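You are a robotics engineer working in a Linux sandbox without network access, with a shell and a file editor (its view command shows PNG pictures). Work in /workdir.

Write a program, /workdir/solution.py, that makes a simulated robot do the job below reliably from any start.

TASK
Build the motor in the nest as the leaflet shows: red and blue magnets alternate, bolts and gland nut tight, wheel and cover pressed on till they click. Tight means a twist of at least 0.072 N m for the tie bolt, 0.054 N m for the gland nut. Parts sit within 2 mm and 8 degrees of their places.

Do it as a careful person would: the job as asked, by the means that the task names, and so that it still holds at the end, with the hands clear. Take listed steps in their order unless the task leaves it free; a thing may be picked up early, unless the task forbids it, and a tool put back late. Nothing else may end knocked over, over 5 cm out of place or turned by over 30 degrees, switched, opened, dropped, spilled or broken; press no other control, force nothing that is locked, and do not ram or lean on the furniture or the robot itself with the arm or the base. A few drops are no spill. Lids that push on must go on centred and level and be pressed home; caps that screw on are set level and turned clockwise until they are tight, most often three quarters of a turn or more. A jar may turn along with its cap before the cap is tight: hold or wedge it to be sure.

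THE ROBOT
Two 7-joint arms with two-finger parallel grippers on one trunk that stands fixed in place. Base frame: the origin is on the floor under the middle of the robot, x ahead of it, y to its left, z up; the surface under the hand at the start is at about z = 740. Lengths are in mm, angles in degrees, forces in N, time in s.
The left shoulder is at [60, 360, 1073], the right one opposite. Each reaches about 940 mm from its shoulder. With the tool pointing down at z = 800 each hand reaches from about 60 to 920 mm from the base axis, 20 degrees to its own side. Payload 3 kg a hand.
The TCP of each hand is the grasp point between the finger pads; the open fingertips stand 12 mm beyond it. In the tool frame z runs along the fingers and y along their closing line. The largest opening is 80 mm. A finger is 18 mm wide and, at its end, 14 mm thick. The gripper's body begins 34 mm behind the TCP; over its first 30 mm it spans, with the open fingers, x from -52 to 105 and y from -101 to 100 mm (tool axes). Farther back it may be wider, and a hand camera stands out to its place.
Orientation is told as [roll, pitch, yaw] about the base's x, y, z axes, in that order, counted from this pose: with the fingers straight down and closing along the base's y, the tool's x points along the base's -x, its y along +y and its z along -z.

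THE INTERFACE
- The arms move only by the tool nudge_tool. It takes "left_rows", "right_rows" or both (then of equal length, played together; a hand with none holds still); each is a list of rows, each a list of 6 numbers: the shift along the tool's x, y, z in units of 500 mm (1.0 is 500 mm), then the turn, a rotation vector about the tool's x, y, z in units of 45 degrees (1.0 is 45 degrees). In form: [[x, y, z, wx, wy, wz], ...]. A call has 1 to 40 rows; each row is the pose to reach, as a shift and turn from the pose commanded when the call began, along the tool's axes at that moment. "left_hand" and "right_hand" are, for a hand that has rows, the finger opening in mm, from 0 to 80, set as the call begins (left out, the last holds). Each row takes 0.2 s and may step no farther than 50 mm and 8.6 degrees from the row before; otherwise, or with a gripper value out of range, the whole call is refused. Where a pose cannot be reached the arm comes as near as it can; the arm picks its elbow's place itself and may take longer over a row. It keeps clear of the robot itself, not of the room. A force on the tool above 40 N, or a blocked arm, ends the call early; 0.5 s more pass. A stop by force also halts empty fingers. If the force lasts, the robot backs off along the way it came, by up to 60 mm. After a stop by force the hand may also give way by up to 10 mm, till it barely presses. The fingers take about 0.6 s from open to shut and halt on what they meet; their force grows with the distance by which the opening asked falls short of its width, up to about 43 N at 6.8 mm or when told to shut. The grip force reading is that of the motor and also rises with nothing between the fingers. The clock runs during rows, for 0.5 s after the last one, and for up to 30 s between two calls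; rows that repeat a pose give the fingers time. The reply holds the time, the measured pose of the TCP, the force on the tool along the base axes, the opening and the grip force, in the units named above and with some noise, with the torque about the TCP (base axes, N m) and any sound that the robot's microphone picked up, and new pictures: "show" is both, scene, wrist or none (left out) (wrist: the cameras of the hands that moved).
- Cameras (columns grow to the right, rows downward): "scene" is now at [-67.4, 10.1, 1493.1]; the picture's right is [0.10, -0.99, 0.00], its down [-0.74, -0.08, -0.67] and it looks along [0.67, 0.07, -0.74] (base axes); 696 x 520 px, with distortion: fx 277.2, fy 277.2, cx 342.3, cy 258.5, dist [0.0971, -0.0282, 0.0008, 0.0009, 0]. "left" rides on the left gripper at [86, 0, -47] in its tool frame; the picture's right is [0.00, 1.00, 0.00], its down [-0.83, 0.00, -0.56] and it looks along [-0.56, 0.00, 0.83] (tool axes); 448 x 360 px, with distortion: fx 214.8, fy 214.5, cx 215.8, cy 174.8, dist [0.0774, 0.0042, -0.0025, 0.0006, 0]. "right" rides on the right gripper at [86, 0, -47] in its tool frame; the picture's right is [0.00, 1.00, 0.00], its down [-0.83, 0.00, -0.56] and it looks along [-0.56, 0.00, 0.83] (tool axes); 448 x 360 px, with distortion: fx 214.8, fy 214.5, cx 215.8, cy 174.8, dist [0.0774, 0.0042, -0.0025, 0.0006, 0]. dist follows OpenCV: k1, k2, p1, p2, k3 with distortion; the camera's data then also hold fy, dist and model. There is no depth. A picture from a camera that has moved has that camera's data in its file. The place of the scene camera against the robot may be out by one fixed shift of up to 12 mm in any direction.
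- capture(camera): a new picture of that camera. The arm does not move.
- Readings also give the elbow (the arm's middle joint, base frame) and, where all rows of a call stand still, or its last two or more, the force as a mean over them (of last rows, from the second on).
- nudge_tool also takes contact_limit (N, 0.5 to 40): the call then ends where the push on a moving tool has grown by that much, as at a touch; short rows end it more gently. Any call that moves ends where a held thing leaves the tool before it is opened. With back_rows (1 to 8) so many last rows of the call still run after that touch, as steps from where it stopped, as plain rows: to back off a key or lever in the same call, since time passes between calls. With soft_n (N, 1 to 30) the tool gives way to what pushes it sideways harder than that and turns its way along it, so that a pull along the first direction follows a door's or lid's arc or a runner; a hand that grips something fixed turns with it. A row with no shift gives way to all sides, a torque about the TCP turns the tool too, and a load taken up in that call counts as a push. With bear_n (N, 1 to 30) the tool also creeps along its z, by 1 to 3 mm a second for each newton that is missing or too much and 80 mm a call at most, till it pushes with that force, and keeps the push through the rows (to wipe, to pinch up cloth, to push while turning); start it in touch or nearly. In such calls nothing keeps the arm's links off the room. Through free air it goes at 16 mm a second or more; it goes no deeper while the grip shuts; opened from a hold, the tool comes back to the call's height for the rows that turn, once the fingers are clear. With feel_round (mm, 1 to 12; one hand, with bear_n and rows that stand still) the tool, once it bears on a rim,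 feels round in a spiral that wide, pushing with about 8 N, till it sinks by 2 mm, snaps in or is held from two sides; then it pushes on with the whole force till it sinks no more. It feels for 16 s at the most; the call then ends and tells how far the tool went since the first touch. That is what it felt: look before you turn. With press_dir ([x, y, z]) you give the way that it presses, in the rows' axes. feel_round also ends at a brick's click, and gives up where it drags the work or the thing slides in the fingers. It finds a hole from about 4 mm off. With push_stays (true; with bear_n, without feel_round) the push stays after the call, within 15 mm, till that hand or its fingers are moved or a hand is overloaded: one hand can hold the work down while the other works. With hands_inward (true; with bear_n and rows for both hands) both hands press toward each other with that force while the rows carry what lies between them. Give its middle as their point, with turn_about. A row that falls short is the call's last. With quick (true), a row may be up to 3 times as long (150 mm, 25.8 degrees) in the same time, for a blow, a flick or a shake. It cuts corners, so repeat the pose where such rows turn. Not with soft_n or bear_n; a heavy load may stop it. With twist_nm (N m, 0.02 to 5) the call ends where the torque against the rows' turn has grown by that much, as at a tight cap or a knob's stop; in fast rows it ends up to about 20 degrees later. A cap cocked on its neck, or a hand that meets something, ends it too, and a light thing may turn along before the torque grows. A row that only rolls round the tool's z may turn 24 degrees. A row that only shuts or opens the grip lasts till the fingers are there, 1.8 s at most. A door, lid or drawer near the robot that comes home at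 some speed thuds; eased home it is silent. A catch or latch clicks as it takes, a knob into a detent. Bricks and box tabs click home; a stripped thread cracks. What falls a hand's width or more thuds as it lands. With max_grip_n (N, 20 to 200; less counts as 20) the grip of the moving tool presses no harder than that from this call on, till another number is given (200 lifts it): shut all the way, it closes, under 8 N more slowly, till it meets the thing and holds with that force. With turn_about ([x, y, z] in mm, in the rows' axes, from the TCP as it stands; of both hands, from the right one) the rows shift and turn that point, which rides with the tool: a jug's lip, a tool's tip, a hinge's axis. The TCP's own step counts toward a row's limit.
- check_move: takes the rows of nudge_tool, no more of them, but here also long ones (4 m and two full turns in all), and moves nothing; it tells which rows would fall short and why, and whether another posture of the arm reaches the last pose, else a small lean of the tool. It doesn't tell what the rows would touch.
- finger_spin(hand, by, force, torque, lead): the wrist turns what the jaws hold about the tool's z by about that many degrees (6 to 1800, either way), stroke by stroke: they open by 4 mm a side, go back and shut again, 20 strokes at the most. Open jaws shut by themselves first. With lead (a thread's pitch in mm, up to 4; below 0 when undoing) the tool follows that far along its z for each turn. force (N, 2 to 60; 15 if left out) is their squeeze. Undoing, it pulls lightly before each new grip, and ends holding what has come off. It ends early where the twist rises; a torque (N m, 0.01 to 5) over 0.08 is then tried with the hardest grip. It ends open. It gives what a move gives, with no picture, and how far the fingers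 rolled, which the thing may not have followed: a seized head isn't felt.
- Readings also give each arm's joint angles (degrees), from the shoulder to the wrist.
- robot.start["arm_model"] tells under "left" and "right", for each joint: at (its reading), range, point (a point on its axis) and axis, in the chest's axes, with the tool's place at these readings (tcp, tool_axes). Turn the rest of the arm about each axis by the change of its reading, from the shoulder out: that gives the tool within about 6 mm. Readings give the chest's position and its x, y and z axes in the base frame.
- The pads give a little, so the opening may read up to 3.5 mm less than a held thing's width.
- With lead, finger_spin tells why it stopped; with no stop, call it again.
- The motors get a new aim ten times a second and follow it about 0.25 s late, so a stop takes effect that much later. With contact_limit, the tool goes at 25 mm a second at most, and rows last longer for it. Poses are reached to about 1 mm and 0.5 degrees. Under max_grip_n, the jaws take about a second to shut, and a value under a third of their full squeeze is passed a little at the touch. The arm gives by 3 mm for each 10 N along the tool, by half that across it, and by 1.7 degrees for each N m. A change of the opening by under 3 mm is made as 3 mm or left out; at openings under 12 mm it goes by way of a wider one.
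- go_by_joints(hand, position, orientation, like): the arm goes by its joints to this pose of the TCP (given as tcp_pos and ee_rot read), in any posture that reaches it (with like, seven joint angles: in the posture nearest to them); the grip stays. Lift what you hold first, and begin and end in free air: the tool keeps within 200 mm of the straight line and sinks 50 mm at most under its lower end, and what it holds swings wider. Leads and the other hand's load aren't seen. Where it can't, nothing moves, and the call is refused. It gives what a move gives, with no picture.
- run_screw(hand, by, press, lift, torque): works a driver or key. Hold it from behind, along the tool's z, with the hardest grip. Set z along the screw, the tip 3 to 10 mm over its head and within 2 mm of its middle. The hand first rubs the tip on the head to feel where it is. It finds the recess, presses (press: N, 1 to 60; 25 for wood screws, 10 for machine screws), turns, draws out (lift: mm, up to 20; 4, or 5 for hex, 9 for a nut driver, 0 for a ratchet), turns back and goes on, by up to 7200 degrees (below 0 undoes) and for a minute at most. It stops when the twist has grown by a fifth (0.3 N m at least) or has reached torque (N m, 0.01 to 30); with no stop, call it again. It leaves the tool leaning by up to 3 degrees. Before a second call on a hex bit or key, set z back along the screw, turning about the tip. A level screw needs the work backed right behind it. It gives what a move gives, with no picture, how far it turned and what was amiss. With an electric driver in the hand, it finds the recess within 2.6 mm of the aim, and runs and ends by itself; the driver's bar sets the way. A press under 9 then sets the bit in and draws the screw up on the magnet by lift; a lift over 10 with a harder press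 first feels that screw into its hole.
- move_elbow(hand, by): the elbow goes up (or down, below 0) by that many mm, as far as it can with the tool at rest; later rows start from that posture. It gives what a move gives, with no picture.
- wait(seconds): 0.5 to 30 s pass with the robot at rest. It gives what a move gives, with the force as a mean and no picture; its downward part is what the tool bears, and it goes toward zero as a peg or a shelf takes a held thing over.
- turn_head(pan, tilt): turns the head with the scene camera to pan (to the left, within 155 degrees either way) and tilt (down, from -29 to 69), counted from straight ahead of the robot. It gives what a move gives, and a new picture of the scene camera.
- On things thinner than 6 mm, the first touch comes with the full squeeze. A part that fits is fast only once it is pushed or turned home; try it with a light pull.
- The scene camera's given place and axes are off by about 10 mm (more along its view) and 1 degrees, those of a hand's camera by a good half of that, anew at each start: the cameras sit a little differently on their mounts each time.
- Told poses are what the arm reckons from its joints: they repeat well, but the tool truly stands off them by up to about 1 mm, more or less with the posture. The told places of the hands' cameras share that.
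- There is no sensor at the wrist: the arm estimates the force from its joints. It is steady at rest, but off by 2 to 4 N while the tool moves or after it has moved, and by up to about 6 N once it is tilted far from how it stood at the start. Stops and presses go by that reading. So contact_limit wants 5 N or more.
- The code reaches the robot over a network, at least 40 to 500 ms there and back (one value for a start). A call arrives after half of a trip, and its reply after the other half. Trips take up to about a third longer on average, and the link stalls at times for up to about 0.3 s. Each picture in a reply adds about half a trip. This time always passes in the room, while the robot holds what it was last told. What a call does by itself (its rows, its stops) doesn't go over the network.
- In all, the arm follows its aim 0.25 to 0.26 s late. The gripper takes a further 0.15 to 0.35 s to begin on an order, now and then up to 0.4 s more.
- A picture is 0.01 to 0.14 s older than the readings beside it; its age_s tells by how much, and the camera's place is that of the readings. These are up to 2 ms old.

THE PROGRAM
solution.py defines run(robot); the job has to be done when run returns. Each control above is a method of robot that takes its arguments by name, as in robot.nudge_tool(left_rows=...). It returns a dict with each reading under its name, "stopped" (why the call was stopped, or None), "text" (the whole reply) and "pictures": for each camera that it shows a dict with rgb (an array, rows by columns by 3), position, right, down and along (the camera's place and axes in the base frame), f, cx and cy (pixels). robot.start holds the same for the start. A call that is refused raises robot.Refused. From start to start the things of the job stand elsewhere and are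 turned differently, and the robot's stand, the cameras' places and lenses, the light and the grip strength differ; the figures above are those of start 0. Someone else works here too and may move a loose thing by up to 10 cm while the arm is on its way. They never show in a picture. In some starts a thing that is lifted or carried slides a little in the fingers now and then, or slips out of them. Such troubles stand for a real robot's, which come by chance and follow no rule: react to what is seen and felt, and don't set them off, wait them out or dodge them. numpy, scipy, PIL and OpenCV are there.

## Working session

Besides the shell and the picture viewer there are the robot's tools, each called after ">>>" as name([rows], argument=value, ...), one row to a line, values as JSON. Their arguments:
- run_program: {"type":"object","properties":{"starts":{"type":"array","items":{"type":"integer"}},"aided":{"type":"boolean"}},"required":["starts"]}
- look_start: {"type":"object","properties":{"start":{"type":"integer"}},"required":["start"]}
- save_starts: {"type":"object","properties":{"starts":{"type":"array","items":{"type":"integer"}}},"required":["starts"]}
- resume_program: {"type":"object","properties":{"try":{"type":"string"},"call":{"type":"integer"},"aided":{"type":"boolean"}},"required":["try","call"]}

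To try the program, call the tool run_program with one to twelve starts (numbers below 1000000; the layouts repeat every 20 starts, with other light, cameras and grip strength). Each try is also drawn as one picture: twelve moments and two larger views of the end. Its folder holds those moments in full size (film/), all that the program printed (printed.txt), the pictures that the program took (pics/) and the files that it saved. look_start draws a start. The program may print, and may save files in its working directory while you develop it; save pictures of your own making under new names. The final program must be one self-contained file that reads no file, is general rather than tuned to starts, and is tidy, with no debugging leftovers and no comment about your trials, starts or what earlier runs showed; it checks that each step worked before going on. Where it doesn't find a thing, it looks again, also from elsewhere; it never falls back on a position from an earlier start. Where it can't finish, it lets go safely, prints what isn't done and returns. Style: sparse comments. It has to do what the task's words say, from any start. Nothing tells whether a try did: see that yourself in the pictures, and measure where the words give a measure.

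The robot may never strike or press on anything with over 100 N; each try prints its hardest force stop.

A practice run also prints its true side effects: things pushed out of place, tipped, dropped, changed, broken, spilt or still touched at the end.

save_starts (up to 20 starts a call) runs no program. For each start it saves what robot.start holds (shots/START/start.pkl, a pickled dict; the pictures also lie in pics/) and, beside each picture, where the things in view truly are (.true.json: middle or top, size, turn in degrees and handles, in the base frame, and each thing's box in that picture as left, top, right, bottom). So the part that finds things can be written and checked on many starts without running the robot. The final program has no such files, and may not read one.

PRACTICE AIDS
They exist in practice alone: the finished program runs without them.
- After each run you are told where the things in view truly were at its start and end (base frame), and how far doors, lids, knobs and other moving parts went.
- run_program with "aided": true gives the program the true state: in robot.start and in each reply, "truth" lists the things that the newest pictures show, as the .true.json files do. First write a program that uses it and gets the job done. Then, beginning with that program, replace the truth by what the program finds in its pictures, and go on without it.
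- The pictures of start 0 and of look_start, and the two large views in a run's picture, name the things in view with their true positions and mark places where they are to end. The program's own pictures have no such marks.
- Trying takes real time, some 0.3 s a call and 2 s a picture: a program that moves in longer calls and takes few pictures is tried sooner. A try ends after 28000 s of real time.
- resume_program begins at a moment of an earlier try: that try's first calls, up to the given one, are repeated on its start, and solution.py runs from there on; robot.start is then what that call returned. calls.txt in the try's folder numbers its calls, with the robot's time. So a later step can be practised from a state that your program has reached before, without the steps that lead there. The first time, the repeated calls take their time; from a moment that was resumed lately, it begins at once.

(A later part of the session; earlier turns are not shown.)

```bash
cd /workdir/dev; cat v6_plans.py v7_hands.py
```

```text
# ---------------------------------------------------------------- choosing how to take things

@functools.lru_cache(None)
def grasps(part, fine):
    """All tool poses, in the part's frame, at which only the pads touch it; their holds, flaws, and fitness for placing."""
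    near, found = HAND_SKIN[np.linalg.norm(HAND_SKIN, axis=1) < 125], []
    upright_only = part.shape in (DRIVER, WHEEL, COVER, NUT)
    for hold, pitch in itertools.product(part.holds, range(-180, 180, 5 if fine else 10)):
        pads = fingers(round(hold.width + 2.5)).skin(4)
        corner = np.clip(6.5 * np.sin(np.radians(2 * pitch)), -5, 5) * (part.shape.height < 25)
        offs = [(0, corner)]
        if fine:
            offs += [(k * hold.aside, corner) for k in (-1, -0.5, 0.5, 1)] if hold.aside else [(0, x) for x in (-5.5, -3, 3, 5.5)]
        for (aside, along), jaw in itertools.product(offs, hold.jaws or range(0, 360, 10 if fine else 15)):
            G = pose(z=hold.z, yaw=jaw) @ pose(aside, pitch=pitch) @ DOWN @ pose(along, 0, -hold.short)
            if hold.jaws or not jaw:
                free = part.shape.distance(apply(G, pads)).min() > 0.2 and part.shape.distance(apply(G, near)).min() > 3
            if free:
                placing = hold.placing and (not pitch and not along if upright_only else abs(pitch) <= 15 and not aside)
                found.append((G, hold, 0.3 * abs(aside) + 0.8 * abs(along - corner), placing))
    return tuple(np.array(column) for column in zip(*found))


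@functools.lru_cache(None)
def touches(gap):
    """Leans of the hand, each with the lowest edge of a fingertip at the origin."""
    found = []
    for pitch, roll, side in itertools.product(range(-40, 41, 10), range(-30, 31, 10), (-1, 1)):
        R = pose(roll=roll) @ pose(pitch=pitch) @ DOWN
        tip = apply(R, [(x, side * (gap / 2 + y), 12) for x in (-9, 9) for y in (0, 14)])
        if side * roll <= 0:
            found.append(shifted(R, *-tip[tip[:, 2] < tip[:, 2].min() + 0.1].mean(0)))
    return np.array([pose(yaw=yaw) @ T for T in found for yaw in range(0, 360, 15)])


def hand_gap(A, gap_a, poses, gap_b):
    """How much room there is between a hand at A and one at each of the poses; the fingers need less of it."""
    back = inv(A) @ np.asarray(poses)
    tips, body, mine = spread(back, fingers(round(gap_b)).skin(4)), spread(back, HAND_SKIN), fingers(round(gap_a))
    return np.min([mine.distance(tips).min(1) + 5, mine.distance(body).min(1)]
                  + [shape.distance(points).min(1) for shape in (PALM, CUFF) for points in (tips, body)], 0)


class Plan:
    def __init__(self, cost, arm, part_pose, grasp, hold, placing, opening):
        self.cost, self.arm, self.pose, self.grasp, self.hold = cost, arm, part_pose, grasp, hold
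        self.placing, self.opening = placing, opening


class Planner(Sight):
    def guises(self, part):
        """The poses in which the part looks as it does now."""
        P = part.pose
        if not part.period and 6 < tilt_of(P) < 174:
            P = P @ pose(yaw=np.degrees(np.arctan2(P[2, 1], P[2, 0])))
        return [P, P @ part.flip] if part.flips else [P]

    def crowding(self, arm, poses, *without):
        """A cost for poses that bring the hand's body near to things."""
        cost, near = np.zeros(len(poses)), np.arange(len(poses))
        for side, above, price in ((15, 12, 3.0), (8, 5, 4.0), (4, 2.5, np.inf)):
            parts = [i[self.rise(arm.body(poses[i]), side, above, *without) > 0] for i in np.split(near, range(600, len(near), 600))
                     if len(i)]
            near = np.concatenate(parts) if parts else near
            cost[near] += price
        return cost

    def picks(self, part, fine=False):
        """The ways to take the part from where it lies, best first."""
        G, holds, flaws, placing = grasps(part, fine)
        plans = []
        for P, hold in itertools.product(self.guises(part), part.holds):
            T = P @ G
            chosen = np.flatnonzero((holds == hold) & (lean(T) < 43) & (np.abs(T[:, 2, 1]) < 0.45))
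            if not len(chosen):
                continue
            T = T[chosen]
            tips = [self.rise(spread(T, fingers(round(gap)).skin(5)), 0.6, 0.6, part)
                    for gap in (hold.width, hold.girth + 6, hold.girth + 13)]
            palm = self.rise(spread(T, PALM.skin(11)), 5, 2.8, part)
            back = np.max([0 * palm, palm, *tips[:2]], 0) / np.cos(np.radians(lean(T)))
            T[:, :3, 3] -= back[:, None] * T[:, :3, 2]
            roomy = tips[2] < back + 0.1
            base = (0.9 * lean(T) + 2.0 * back + 3.0 * ~roomy + 40 * np.abs(T[:, 2, 1]) + flaws[chosen]
                    + 6.0 * (hold is not part.holds[0]))
            base[hold.short + back > 11.6] = np.inf
            for arm in self.arms:
                cost = base + arm.strain(T)
                ok = np.flatnonzero(np.isfinite(cost))
                cost[ok] += self.crowding(arm, T[ok], part)
                plans += [Plan(cost[i], arm, P, inv(P) @ T[i], hold, placing[chosen[i]], hold.girth + (13 if roomy[i] else 6))
                          for i in ok if np.isfinite(cost[i])]
        return sorted(plans, key=lambda plan: plan.cost)

    def drop(self, part, poses, hold):
        """How far over its seat the part has to be let go to keep the fingertips off the motor."""
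        return np.maximum(0, np.max([self.rise(spread(poses, fingers(round(gap)).skin(5)), 0.2, 0.7, part)
                                     for gap in (hold.width + 1, hold.girth + 6)], 0))

    def placements(self, arm, part, grasp, hold, start):
        """The cost of each way to put the part in with this grasp, and its goal; best first."""
        goals = np.array([self.goal(part) @ pose(yaw=a) for a in range(0, 360, part.period or 15)])
        T = goals @ grasp
        cost = arm.strain(T) + 0.01 * np.abs(arm.swing(T) - arm.swing(start))
        cost[arm.stretch(pose(z=part.entry + 10) @ T) > STRETCH] = np.inf
        ok = np.flatnonzero(np.isfinite(cost))
        if len(ok):
            drop = self.drop(part, T[ok], hold)
            T[ok, 2, 3] += drop
            cost[ok] += np.where(drop > part.loose, np.inf, 0.7 * drop) + self.crowding(arm, T[ok], part)
        return np.sort(cost), goals[np.argsort(cost)]

    def direct_plan(self, part, picks):
        """The best of the picks from which the part can go straight into the motor."""
        best, least, cheapest = None, np.inf, np.inf
        for plan in [p for p in picks if p.placing][:150]:
            if plan.cost + cheapest > least + 3:
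                break
            cost = self.placements(plan.arm, part, plan.grasp, plan.hold, plan.pose @ plan.grasp)[0][0]
            cheapest = min(cheapest, cost)
            if plan.cost + cost < least:
                best, least = plan, plan.cost + cost
        return best

    def takeovers(self, part, grasp, hold):
        """The straight placing grasps that a hand with this grasp leaves room for: (this grasp, theirs, its hold, room)."""
        G, holds, _, placing = grasps(part, False)
        straight = np.flatnonzero(placing & (G[:, 2, 2] < -0.999))
        for mine, i in itertools.product([grasp, part.flip @ grasp][:1 + part.flips], straight):
            room = hand_gap(mine, hold.girth + 7, [G[i] @ pose(z=-d) for d in (0, 15, 40)], holds[i].girth + 13).min()
            if room > 6.5:
                yield mine, G[i], holds[i], room

    def meetings(self, arm, part, grasp, hold):
        """Pairs of this hand's grasp and a plan for the other to take the part over in the air; best first."""
        other, plans = self.other(arm), []
        spots = [(x, y, TABLE + 75) for x in (400, 460, 520) for y in (-70, 0, 70)]
        turns = [pose(yaw=way) @ pose(roll=-arm.sign * tilt) @ pose(yaw=spin) @ DOWN
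                 for way in (-25, 0, 25) for tilt in range(15, 91, 15) for spin in range(0, 360, 15)]
        A = np.array([shifted(R, *spot) for spot in spots for R in turns])
        A = A[np.isfinite(arm.strain(A))]
        for mine, theirs, their_hold, room in self.takeovers(part, grasp, hold):
            B = A @ inv(mine) @ theirs
            cost = (arm.strain(A) + other.strain(B) + other.strain(B @ pose(z=-110)) + (lean(A) ** 2 + 1.5 * lean(B) ** 2) / 1500
                    + 0.5 * max(0, 14 - room) + self.placements(other, part, theirs, their_hold, other.home)[0][0])
            cost[(arm.sign * (arm.wrist(A) - other.wrist(B))[:, 1] < 250) | (lean(B) > 95)] = np.inf
            best = np.argsort(cost)[:60]
            best = best[np.isfinite(cost[best])]
            if len(best):
                load = spread(A[best] @ inv(mine), part.shape.skin(8))
                points = [load, arm.body(A[best]), *(other.body(B[best] @ pose(z=-d)) for d in (0, 55, 110))]
                ups = np.maximum(self.rise(np.concatenate(points, 1), 25, 22, part), TABLE + 45 - load[..., 2].min(1)).clip(0)
                plans += [(mine, Plan(cost[k] + up / 15, other, shifted(A[k] @ inv(mine), z=up), theirs, their_hold, True,
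                                      their_hold.girth + 13)) for k, up in zip(best, ups)]
        return sorted(plans, key=lambda pair: pair[1].cost)

    def drags(self, part):
        """Ways, best first, to draw the part out of a tight spot with a fingertip on its top: (arm, opening, pose, shift)."""
        start, middle, skin = part.pose, part.middle, apply(part.pose, part.shape.skin(4))
        radius = -hull(skin).outside(middle)
        spots = np.array([middle, *(middle + Disc(0.55 * radius).p[::3] @ np.eye(2, 3))])
        spots[:, 2] = [skin[np.linalg.norm((skin - spot)[:, :2], axis=1) < 4, 2].max(initial=middle[2]) for spot in spots]
        height, found = spots[:, 2].max() - skin[:, 2].min(), []

        def free(arm, gap, T, i):
            i = i[np.isfinite(arm.strain(T[i]))]
            i = i[self.rise(spread(T[i], PALM.skin(11)), 4, 2.5, part) <= 0] if len(i) else i
            i = i[self.rise(spread(T[i], fingers(gap).skin(6)), 2, 1, part) <= 0] if len(i) else i
            return i[self.rise(arm.body(T[i]), 4, 2.5, part) <= 0] if len(i) else i

        options = []
        for arm, gap, spot in itertools.product(self.arms, (0, 80), spots):
            T = pose(*spot) @ touches(gap)
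            T = T[free(arm, gap, T, np.arange(len(T)))]
            cost = 0.15 * lean(T) + arm.strain(T) + self.crowding(arm, T, part)
            options += [(arm, gap, spot - middle, T[np.argsort(cost)[:40]], np.sort(cost)[:40])] * bool(len(T))
        for way in Disc(1).p @ np.eye(2, 3):
            alive = [np.arange(len(T)) for _, _, _, T, _ in options]
            for length in range(10, 131, 10):
                alive = [free(arm, gap, pose(*way * length) @ T, i) for (arm, gap, _, T, _), i in zip(options, alive)]
                if not any(map(len, alive)) or self.rise((skin + way * length)[None], 0, -1, part)[0] > 0:
                    break
                if length % 30 == 0 or length == 20:
                    part.pose = shifted(start, *way * length)
                    after = min([plan.cost for plan in self.picks(part)[:1]] + [70 - 0.1 * length - np.sqrt(sum(map(len, alive)))])
                    part.pose = start
                    found += [(after + cost[i[0]] + length / 25 + 3 * max(0, off @ way + 0.6 * height - radius),
                               arm, gap, T[i[0]], way * length) for (arm, gap, off, T, cost), i in zip(options, alive) if len(i)]
        return sorted(found, key=lambda drag: drag[0])


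# ---------------------------------------------------------------- taking things

class Hands(Planner):
    def study(self, arm, part, T):
        """Looks at the part from beside the pose T; false if it has turned out to lie otherwise than was thought."""
        before = part.pose
        self.send_home(self.other(arm))
        view = self.look(arm, self.viewpoint(arm, self.face(part), self.sideways(arm, T), 115, 22, part), 80)
        if not self.confirm(part, [view], 7):
            part.lost = True
            raise Trouble(f"the {part.name} is not where it was")
        if part.home is not None and part.plug:
            self.orient(part, [view])
        moved = untwist(inv(before) @ part.pose)
        return view if np.linalg.norm(moved[:3]) < 3.5 and np.linalg.norm(moved[3:]) < 8 else None

    def pick(self, part, plan):
        """Looks from the side and from just above, then grips the part; false if the plan has to be made anew."""
        arm, part.pose = plan.arm, plan.pose
        side_view = self.study(arm, part, plan.pose @ plan.grasp)
        if side_view is None:
            return False
        T = part.pose @ plan.grasp
        clear = self.rise(spread([T], fingers(round(plan.opening)).skin(5)), 10, 9)[0]
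        view = self.look(arm, arm.drawn_in(shifted(T, z=max(clear, 12)), 0), min(80, plan.opening + 16))
        if not (self.confirm(part, [view], 3, keep=True) and self.confirm(part, [side_view, view], 3)):
            raise Trouble(f"the {part.name} is not where it was")
        T = part.pose @ plan.grasp
        way = unit(UP - T[2, 1] * T[:3, 1])
        arm.move(shifted(T, *way * (arm.target[2, 3] - T[2, 3])), gap=plan.opening, rest=3)
        self.close_on(part, part.pose, plan)
        return True

    def close_on(self, part, at, plan):
        arm, hold, T = plan.arm, plan.hold, at @ plan.grasp
        for _ in range(2):
            arm.move(T, contact_limit=10, rest=2)
            off = untwist(inv(T) @ arm.tool)
            if np.linalg.norm(off[:3]) < 2.5 or np.linalg.norm(arm.force) > 8:
                break
        if np.linalg.norm(off[:3]) > 2.5:
            raise Trouble(f"the fingers were stopped short of the {part.name}")
        arm.grip(0, rest=4)
        if not max(1.0, hold.width - 4) < arm.gap < hold.girth + 2.5:
            arm.grip(hold.girth + 8)
            raise Trouble(f"the {part.name} was not gripped well")
        arm.part, arm.grasp, arm.hold, part.pose = part, plan.grasp @ twist(off * (1, 0, 1, 0, 1, 0)), hold, None

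    def let_go(self, arm, at=None):
        part, arm.part = arm.part, None
        part.pose = arm.load if at is None else at
        for _ in range(3):
            if not arm.grip(arm.hold.girth + 7, rest=4):
                break

    def set_aside(self, arm):
        """Sets the held part down, as flat as the hand can lay it, on a free place that either hand can get at."""
        part, now = arm.part, arm.load
        leans = np.array([pose(pitch=p) @ DOWN for p in np.arange(-44, 44.1, 0.5)])
        lowest, middle = (spread(leans @ inv(arm.grasp), points)[..., 2].min(1) for points in (part.shape.points, [part.shape.middle]))
        tips, body = (spread(leans, points)[..., 2].min(1) for points in (fingers(round(arm.hold.girth + 7)).points, HAND_SKIN))
        spares = np.max([0 * lowest, lowest - tips + 0.5, lowest - body + 5], 0)
        flattest = np.argmin(middle - lowest + 2 * spares)
        level, spare = shifted(leans[flattest], z=-lowest[flattest]) @ inv(arm.grasp), spares[flattest]
        level = shifted(level, *-apply(level, part.shape.middle)[:2])
        spots = lattice(420, 20) + (530, self.nest[1, 3], TABLE)
        spots = spots[(spots[:, 0] > 380) & (spots[:, 0] < 720)]
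        rings = [spots[:, None] + Disc(r).p @ np.eye(2, 3) + UP * z
                 for r, z in ((0, 6), (part.shape.radius + 22, 6), (75, 44), (115, 55))]
        spots = spots[self.rise(np.concatenate(rings, 1), 14, 2) <= 0]
        way = np.linalg.norm(spots - now[:3, 3], axis=1) + np.linalg.norm(spots - self.nest[:3, 3], axis=1)
        places = np.array([pose(*spot, yaw) @ level for spot in spots[np.argsort(way)[:25]] for yaw in range(0, 360, 30)])
        T = pose(z=spare) @ places @ arm.grasp
        cost = (np.repeat(np.sort(way)[:25], 12) / 40 + arm.strain(T) + self.crowding(arm, T)
                + 0.02 * np.abs(arm.swing(T) - arm.swing(arm.tool)))
        if not np.isfinite(cost.min()):
            raise Trouble(f"there is no room to set the {part.name} down")
        T = T[cost.argmin()]
        self.travel(arm, shifted(T, z=8), rest=1)
        arm.move(shifted(T, z=-1), contact_limit=7, rest=2)
        self.let_go(arm, places[cost.argmin()])
        part.lost = spare > 4 or abs(wrap(tilt_of(level), 90)) > 4 or part.slender and abs(level[2, 2]) > 0.5

    def drag(self, part, arm, gap, T, shift):
        """Draws the part over the mat with a fingertip on its top."""
        before = part.middle
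        if self.study(arm, part, T) is None:
            return
        T = shifted(T, *(part.middle - before)[:2])
        self.travel(arm, shifted(T, z=10), rest=1)
        arm.grip(gap, rest=4)
        arm.move(shifted(T, z=-3), contact_limit=6, rest=2)
        T = shifted(T, z=max(arm.tool[2, 3] - T[2, 3], -1) - 2.5)
        arm.move(T, rest=1)
        arm.move(shifted(T, *shift), step=4, rest=2)
        arm.move(shifted(arm.target, z=12), step=4)
        part.pose = shifted(part.pose, *shift)
        view = self.look(arm, self.viewpoint(arm, self.face(part), heading(T), 150, 22, part), 80)
        part.lost = not self.confirm(part, [view], 14, 0.42)

    def hand_over(self, arm):
        """The other hand takes the part over in the air, in a hold from which it can go in; false if it cannot."""
        part, other = arm.part, self.other(arm)
        for grasp, plan in self.meetings(arm, part, arm.grasp, arm.hold)[:60]:
            A, B = plan.pose @ grasp, plan.pose @ plan.grasp
            if (all(a.posture(T) is not None for a, T in ((arm, A), (other, B), (other, B @ pose(z=-110))))
                    and hand_gap(A, arm.gap, self.route(other, B @ pose(z=-110), 80), 80).min() > 25):
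                break
        else:
            return False
        arm.grasp = grasp
        self.travel(arm, A, rest=2)
        try:
            views = [self.look(other, B @ pose(z=-110), 80)]
            other.move(B @ pose(z=-35), step=20, gap=plan.opening, rest=3, show=True)
            views.append(other.view())
            arm.grip(None, rest=1)
            seen = self.sight_held(arm, views)
            other.move(seen @ plan.grasp @ pose(z=-25), rest=2)
            self.close_on(part, seen, plan)
        except Trouble:
            self.back_away(other)
            raise
        self.let_go(arm)
        part.pose = None
        self.back_away(arm)
        return True

    def back_away(self, arm):
        arm.move(arm.target @ pose(z=-40), step=10)
        arm.move(arm.drawn_in(arm.target @ pose(z=-100)))
        self.send_home(arm)

    def sight_held(self, arm, views):
        """The pose of the part in this hand, as the other hand's views show it."""
        shape, hand = arm.part.shape, hand_at(arm.tool, arm.gap)
        turns = [arm.tool @ pose(pitch=a) @ inv(arm.grasp) for a in range(-12, 13, 4)]
        T = scan(views, shape, turns, lattice(5, 1.0, range(-5, 6)), hand)[0][1]
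        fits = [settle(views, shape, P, (1.5, 1.5, 1.5, 2, 2, 2), hand) for P in (arm.load, T)]
        fit = fits[fits[1].score > fits[0].score + 0.04]
        return fit.pose if fit.score > 0.25 else arm.load

    def fetch(self, part):
        """Gets the part into a hand that can put it in, and returns that arm."""
        for turn in range(9):
            if part.lost:
                self.find(part)
            if not part.oriented:
                part.oriented = self.orient(part, self.look_round(part.middle, 150, 4, part))
            picks = self.picks(part)
            plan = self.direct_plan(part, picks)
            if plan is None or plan.cost > 14:
                picks = self.picks(part, True)
                plan = self.direct_plan(part, picks)
            if plan and part.oriented and plan.cost < max(22, picks[0].cost + 6):
                if self.pick(part, plan):
                    return plan.arm
                continue
            cost = picks[0].cost if picks else np.inf
            drags = self.drags(part) if cost > 36 + 4 * turn else []
            if drags and drags[0][0] < cost - 8:
                self.drag(part, *drags[0][1:])
            elif not picks:
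                break
            elif part.slender or min(map(tilt_of, self.guises(part))) > 25:
                plan = next((p for p in picks[:300] if any(self.takeovers(part, p.grasp, p.hold))), picks[0])
                if self.pick(part, plan):
                    arm = self.other(plan.arm) if self.hand_over(plan.arm) else plan.arm
                    if part.oriented and arm is not plan.arm:
                        return arm
                    self.set_aside(arm)
            elif self.pick(part, picks[0]):
                self.set_aside(picks[0].arm)
        raise Trouble(f"no hand can get at the {part.name}")
```

```bash
cd /workdir/dev; cat h_dev.py h_log.py mk.py dv.py ed.py lg.py
```

```text
# ================= dev harness
import pickle, time, os, traceback, builtins, warnings
np.set_printoptions(precision=2, suppress=True, linewidth=190)
_LOG = open('log.txt', 'w', buffering=1)
def print(*a): builtins.print(*a, file=_LOG)
say = builtins.print
TRUE_NAME = {"flange": "flange", "rotor": "rotor", "stator": "stator", "shield": "shield", "wheel": "wheel", "cover": "cover", "gland nut": "nut", "hall board": "board", "balance ring": "ring", "washer": "washer"}
def tn(name): return TRUE_NAME.get(name) or [w for w in ('bearing', 'magnet', 'bolt', 'driver') if w in name][0]
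class Spy:
    def __init__(s, robot, n0=0):
        s._r = robot; s.start = robot.start; s.n = n0; s.truth = {}; s.latest = []; s.note(robot.start); s.Refused = robot.Refused; s.t = robot.start.get('t', 0); s.hard = ''; s.limit = 1e9
    def note(s, o):
        if o.get('truth'):
            s.latest = o['truth']
            for t in o['truth']: s.truth[t['name']] = t
    def __getattr__(s, name):
        f = getattr(s._r, name)
        def g(**k):
            if s.t > s.limit: raise RuntimeError('dev time limit')
            o = f(**k); s.n += 1; s.note(o); s.t = o.get('t', s.t)
            known = ("stops so far", 'left_', 'right_', 't:', 'chest', 'head', 'left joints', 'right joints', 'truth')
            extra = [l for l in o['text'].split('\n') if not l.startswith(known) and l != s.hard]
            for l in extra:
                if l.startswith('hardest press'): s.hard = l
            if extra and name not in ('capture', 'move_elbow'):
                t = ' | '.join(extra)
                for a, b in (("; the commanded pose now lies on the row's line, as far along as the tool got", ''), ('the force on the tool changed by as much as was asked', 'touch'), ('; the commanded pose is now the measured one', ''), ('stopped in row', 'row'), (' hand)', ')')): t = t.replace(a, b)
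                print(f'   [{s.n} {name.replace("nudge_tool", "")}]', t[:300])
            return o
        return g
def fmt(T): return f"({T[0,3]:.1f},{T[1,3]:.1f},{T[2,3]:.1f} y{yaw_of(T if T[2,2]>-.5 else T@DOWN):.1f} t{tilt_of(T):.1f})"
SKIP = ('robot', 'arms', 'parts')
def snapshot(job, tag):
    d = dict(parts={k: {a: getattr(p, a) for a in ('pose', 'fitted', 'seat', 'lost', 'colour', 'oriented', 'fast')} for k, p in job.parts.items()},
             job={k: v for k, v in job.__dict__.items() if k not in SKIP},
             arms=[{k: (v.name if k == 'part' and v else v.__dict__ if k == 'hold' and v else v) for k, v in a.__dict__.items() if k not in ('robot', 'reply')} for a in job.arms])
    pickle.dump(d, open(f'state_{job.robot.n}.pkl', 'wb')); print(f'## state {job.robot.n} t={job.robot.t:.0f} {tag}')
def restore(job, d):
    for k, v in d['parts'].items(): job.parts[k].__dict__.update(v)
    job.__dict__.update(d['job'])
    for a, s in zip(job.arms, d['arms']):
        a.__dict__.update(s)
        if a.part: a.part = job.parts[a.part]
        if isinstance(a.hold, dict): h = Hold(1, 1); h.__dict__.update(a.hold); a.hold = h
        a.reply = {}
def truths(job, name, near, within=60):
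    return [t for t in job.robot.latest if t['name'].endswith(tn(name)) and np.linalg.norm(np.array(t['centre'][:2]) - near[:2]) < within]
def tt(job, name, near, within=45, rel=None):
    rel = job.nest[:3, 3] if rel is None else rel
    ts = sorted(truths(job, name, near, within), key=lambda t: np.linalg.norm(np.array(t['centre']) - near))[:1]
    return ' '.join(f"TRUE{np.round(np.array(t['centre']) - rel).astype(int).tolist()} z{t['foot_top_z'][0]-740:.0f}..{t['foot_top_z'][1]-740:.0f} y{t['yaw']:.0f} t{t['tilt']}" for t in ts)
def after(cls, name):
    def deco(hook):
        f = getattr(cls, name)
        def g(self, *a, **k):
            r = f(self, *a, **k); hook(self, r, *a, **k); return r
        setattr(cls, name, g)
    return deco
JOB = [None]
@after(Arm, 'view')
def _(arm, v):
    job = JOB[0]
    pickle.dump(dict(f=v.f, c=v.c, dist=v.dist, told=v.told, camera=v.camera, tool=v.tool, gap=arm.gap, side=arm.side, truth=job.robot.latest, nest=job.nest, part=arm.part and arm.part.name, grasp=arm.grasp,
                     other=(job.other(arm).tool, job.other(arm).gap), png=cv2.imencode('.png', v.rgb)[1], poses={k: p.pose for k, p in job.parts.items()}), open(f'view_{job.robot.n:04d}.pkl', 'wb'))
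    v.n = job.robot.n
_settle = settle
def settle(views, shape, T, *a, **k):
    fit = _settle(views, shape, T, *a, **k); LAST[:] = [fit]; return fit
LAST = []
def rel(job, T): return fmt(inv(job.nest) @ T)
def nm(job, part, T=None): return tt(job, part.name, apply(part.pose if T is None else T, part.shape.middle))
@after(Sight, 'calibrate')
def _(job, f, arm): print('calibrated', arm.side, untwist(arm.fix), 'bias', arm.bias, fmt(job.nest))
@after(Sight, 'survey')
def _(job, r):
    for p in job.parts.values():
        if p.home is None: print('   found', p.name, rel(job, p.pose), [t['centre'] - job.nest[:3, 3].round() for k, t in job.robot.truth.items() if k.endswith(tn(p.name))][:1])
@after(Sight, 'confirm')
def _(job, ok, part, views, span, least=0, keep=False): print(f'   confirm v{views[-1].n}', ok, round(LAST[0].score, 2), LAST[0].x, rel(job, LAST[0].pose), nm(job, part, LAST[0].pose))
@after(Sight, 'check_grasp')
def _(job, ok, arm, view, doubt=0): f, slid = job.verdict; print(f'   in hand v{view.n}', round(f.score, 2), 'SLID' if f in slid else round(max([0] + [s.score for s in slid]), 2), f.x, 'load', rel(job, arm.load), nm(job, arm.part, arm.load))
@after(Sight, 'recognise')
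def _(job, f, part, views, cloud, upright):
    if not upright: print(f'   recognise v{views[0].n}', len(cloud), round(f.score, 2), rel(job, f.pose), nm(job, part, f.pose))
@after(Sight, 'find')
def _(job, r, part): print('   FOUND', part.name, rel(job, part.pose), nm(job, part))
@after(Sight, 'redness')
def _(job, r, *a): print('   redness', round(r, 2))
@after(Hands, 'close_on')
def _(job, r, part, at, plan): arm = plan.arm; print('   gripped', arm.side, fmt(arm.grasp), 'lean', round(lean(arm.tool)), 'cost', round(plan.cost), 'gap', arm.gap, 'j', arm.joints.round())
@after(Hands, 'drag')
def _(job, r, part, arm, gap, T, shift): print('   DRAGGED', arm.side, gap, 'lean', round(lean(T)), shift, rel(job, part.pose), part.lost)
@after(Hands, 'set_aside')
def _(job, r, arm): print('   ASIDE', rel(job, arm.load))
@after(Hands, 'hand_over')
def _(job, r, arm): print('   HANDED', r and rel(job, job.other(arm).load))
@after(Hands, 'sight_held')
def _(job, T, arm, views): print(f'   held v{views[0].n}', round(LAST[0].score, 2), untwist(inv(arm.load) @ T), 'leans', lean(arm.tool).round(), lean(job.other(arm).tool).round(), rel(job, T), nm(job, arm.part, T))
@after(Job, 'lower')
def _(job, h, arm, T, entry=0): print(f'   lowered to {h:.1f}', rel(job, arm.load), 'force', arm.force)
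@after(Job, 'press')
def _(job, h, arm, part, force): print(f'   pressed {h:.1f}')
@after(Job, 'inspect')
def _(job, ok, arm, part):
    if part.shape is MAGNET: return print(f'   inspect v{job.robot.n}', ok, nm(job, part), '| base', rel(job, job.parts['rotor'].pose))
    s, a = job.verdict[:2]
    print(f'   inspect v{job.robot.n}', ok, round(s.score, 2), s.x, '| rival', round(a.score, 2), rel(job, a.pose), nm(job, part), '| base', part.onto and rel(job, job.parts[part.onto].pose))
_persist = Job.persist
def persist(job, step, *a, **k):
    print('==', step.__name__, a[0].name if a else '', f't={job.robot.t:.0f}'); job.robot.limit = job.robot.t + 450
    r = _persist(job, step, *a, **k)
    if r and a: a[0].fitted = True
    job.done = getattr(job, 'done', 0) + bool(r and a); job.verdict = None
    snapshot(job, 'ok' if r else 'FAILED'); return r
Job.persist = persist
import sys,os,glob,pickle,base64
src=''.join(open(f).read() for f in sorted(glob.glob('v[0-9]_*.py')))
if sys.argv[1]!='final':
    src+=open('h_dev.py').read()+open('h_log.py').read()
    if len(sys.argv)>3:
        d=glob.glob(f'../runs/{sys.argv[2]}*')[0]
        src+=f"\nimport base64\nN0={sys.argv[3]}\nSTATE=pickle.loads(base64.b64decode({base64.b64encode(open(f'{d}/state_{sys.argv[3]}.pkl','rb').read())!r}))\n"
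    else: src+="\nN0=0\nSTATE=None\n"
    src+=open(sys.argv[1]).read()
open('../solution.py','w').write(src)
compile(src,'s','exec')
import pickle,os,glob,time
from PIL import Image, ImageDraw
HERE='/workdir/dev'
for f in sorted(f for f in os.listdir(HERE) if f[0]=='v' and f[1].isdigit() and f.endswith('.py')):
    exec(compile(open(os.path.join(HERE,f)).read(),f,'exec'))
np.set_printoptions(precision=2,suppress=True,linewidth=170)
def fmt(T): return f"({T[0,3]:.1f},{T[1,3]:.1f},{T[2,3]:.1f} y{yaw_of(T if T[2,2]>-.5 else T@DOWN):.1f} t{tilt_of(T):.1f})"
def rdir(run): return glob.glob(f'/workdir/runs/{run}*')[0]
def load(run,n):
    d=pickle.load(open(f'{rdir(run)}/view_{n:04d}.pkl','rb'))
    rgb=d['rgb'] if 'rgb' in d else cv2.imdecode(d['png'],1)
    t=d['told']
    v=View(dict(rgb=rgb,f=d['f'][0],fy=d['f'][1],cx=d['c'][0],cy=d['c'][1],dist=d['dist'],right=t[:3,0],down=t[:3,1],along=t[:3,2],position=t[:3,3]))
    v.camera=d['camera']; v.tool=d['tool']; v.blockers=[(fingers(round(d['gap']),1.0),v.tool)]; v.d=d; v.n=n
    return v
def numbers(run): return sorted(int(f[-8:-4]) for f in glob.glob(f'{rdir(run)}/view_*.pkl'))
class Fake:
    Refused=Exception
    def __init__(s,n=16): s.start=pickle.load(open(f'/workdir/shots/{n}/start.pkl','rb'))
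def job_at(v,layout=16):
    job=Job(Fake(layout)); job.nest=v.d['nest']
    for k,T in v.d['poses'].items(): job.parts[k].pose=T
    return job
def overlay(view,items,others=(),scale=4,half=None,lab='',gain=1.2,size=None,dots=True):
    pts=[visible_edges(view,sh,inv(view.camera)@T,others)[3] for sh,T in items]
    uv=np.vstack(pts+[view.project(apply(items[0][1],items[0][0].middle)[None])]); c=(uv.min(0)+uv.max(0))/2
    if half is None: half=int((uv.max(0)-uv.min(0)).max()/2+10)
    if size: scale=size/(2*half)
    u0,v0=np.round(c-half).astype(int)
    im=Image.fromarray(np.clip(view.image*gain,0,255).astype('uint8')).crop((u0,v0,u0+2*half,v0+2*half)).resize((int(2*half*scale),)*2,Image.BICUBIC)
    d=ImageDraw.Draw(im)
    for p,col in zip(pts if dots else [],[(255,0,255),(0,255,255),(255,255,0),(255,0,0)]*3):
        for u,v in (p-(u0,v0)+.5)*scale: d.rectangle([u-.5,v-.5,u+.5,v+.5],fill=col)
    im=im.rotate(180); ImageDraw.Draw(im).text((3,3),lab,fill=(255,255,0)); return im
def whole(v,lab='',gain=1.1,scale=1):
    im=Image.fromarray(np.clip(v.image*gain,0,255).astype('uint8')).rotate(180); im=im.resize((int(im.size[0]*scale),int(im.size[1]*scale))); ImageDraw.Draw(im).text((3,3),lab or str(getattr(v,'n','')),fill=(255,255,0)); return im
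def grid(ims,cols,out='/tmp/a.png'):
    w=max(i.size[0] for i in ims);h=max(i.size[1] for i in ims); W=Image.new('RGB',(w*min(cols,len(ims)),h*((len(ims)+cols-1)//cols)))
    for i,m in enumerate(ims): W.paste(m,((i%cols)*w,i//cols*h))
    W.save(out)
def dims(views,shape,T,others=(),window=2):
    A={}
    for v in views:
        Q=inv(v.camera)@T; P,N,ids,uv,n=visible_edges(v,shape,Q,others)
        r,w=nearest_edges(v,uv,n,window)
        a=((v.pixels(apply(Q,P+.01*N))-uv)*n).sum(1)/.01; b=((v.pixels(apply(Q,P+[0,0,.01]))-uv)*n).sum(1)/.01
        for i in set(ids):
            k=ids==i; A.setdefault(i,[]).append(np.c_[a[k],b[k],r[k],w[k],np.hypot(P[k,0],P[k,1]),P[k,2]])
    for i in sorted(A):
        M=np.vstack(A[i]); s=np.zeros(2)
        for _ in range(8):
            w=M[:,3]/(1+((M[:,2]-M[:,:2]@s)/.6)**2)**2; s=np.linalg.solve(M[:,:2].T@(M[:,:2]*w[:,None])+np.eye(2)*.5,M[:,:2].T@(w*M[:,2]))
        print(f'   curve {i} r~{M[:,4].mean():.1f} z~{M[:,5].mean():.1f} n={len(M)} dr={s[0]:+.2f} dz={s[1]:+.2f} w={M[:,3].mean():.2f} fit={w.mean():.2f}')
LOOSE=('flange','stator','shield','rotor','wheel','cover','gland nut')
LAY=pickle.load(open(HERE+'/layouts.pkl','rb')); NESTS=pickle.load(open(HERE+'/nests.pkl','rb'))
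def true_pose(layout,name):
    x,y,z,a=LAY[layout][name.split()[-1]]; return pose(x,y,z,a+(90 if name=='stator' else 0))
def survey_runs(): return [os.path.basename(d) for d in sorted(glob.glob('/workdir/runs/02[45]_*'))]
def survey_data(run):
    L=open(rdir(run)+'/log.txt').read().splitlines()
    close=[(np.array([float(x) for x in l[l.index('[')+1:l.index(']')].split()]),[int(x) for x in l[l.index(']')+1:].split()]) for l in L if l.startswith('close')]
    ns=numbers(run); return ns[8:14]+ns[22:28],close
def layout_job(lay):
    job=Job(Fake(lay)); job.nest=pose(*NESTS[lay]); job.leaflet=job.nest@pickle.load(open(HERE+'/leaflets.pkl','rb'))[lay]
    for k,p in job.parts.items(): p.pose=job.nest@p.home if p.home is not None else true_pose(lay,k)
    for i,s in zip((1,2,3,4),(1,3,0,2)): job.parts[f'magnet {i}'].seat=pose(*SLOTS[s],59,90*(s+1))
    return job
def state_job(run,n):
    d=pickle.load(open(f'{rdir(run)}/state_{n}.pkl','rb')); job=Job(Fake(int(run.split('start')[1])%20))
    for k, v in d['parts'].items(): job.parts[k].__dict__.update(v)
    job.__dict__.update(d['job'])
    for a, s in zip(job.arms, d['arms']):
        a.__dict__.update(s)
        if a.part: a.part = job.parts[a.part]
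        if isinstance(a.hold, dict): a.hold = next(h for h in (a.part.holds if a.part else [Hold(1,1)]) if not a.part or h.__dict__==a.hold or h is a.part.holds[-1])
    return job
def sub(f,a,b,n=1):
    s=open(f).read(); assert s.count(a)>=1,(f,a); open(f,'w').write(s.replace(a,b) if n==0 else s.replace(a,b,n))
def cut(f,a,b,new):
    s=open(f).read(); i=s.index(a); j=s.index(b,i+1) if b else len(s); open(f,'w').write(s[:i]+new+s[j:])
import sys,re
out=[];cur=[]
for l in open(sys.argv[1]):
    if l.startswith('## state'): continue
    if l.startswith('=='): out.append(cur);cur=[]
    cur.append(l.rstrip())
out.append(cur)
for c in out[1:]:
    t='\n'.join(c)
    if re.search(sys.argv[2],t):
        for l in c:
            if re.search(r'sealed bearing \[0. 0.\] \[44',l): continue
            l=re.sub(r'stopped in row \d+ \((left|right) hand\): ','',l).replace('; the commanded pose is now the measured one','').replace('nudge_tool','').replace('tool went since the first touch','went')
            l=re.sub(r' +',' ',l); l=re.sub(r'force \[[^]]*\]','',l)
            print(l[:150])
```

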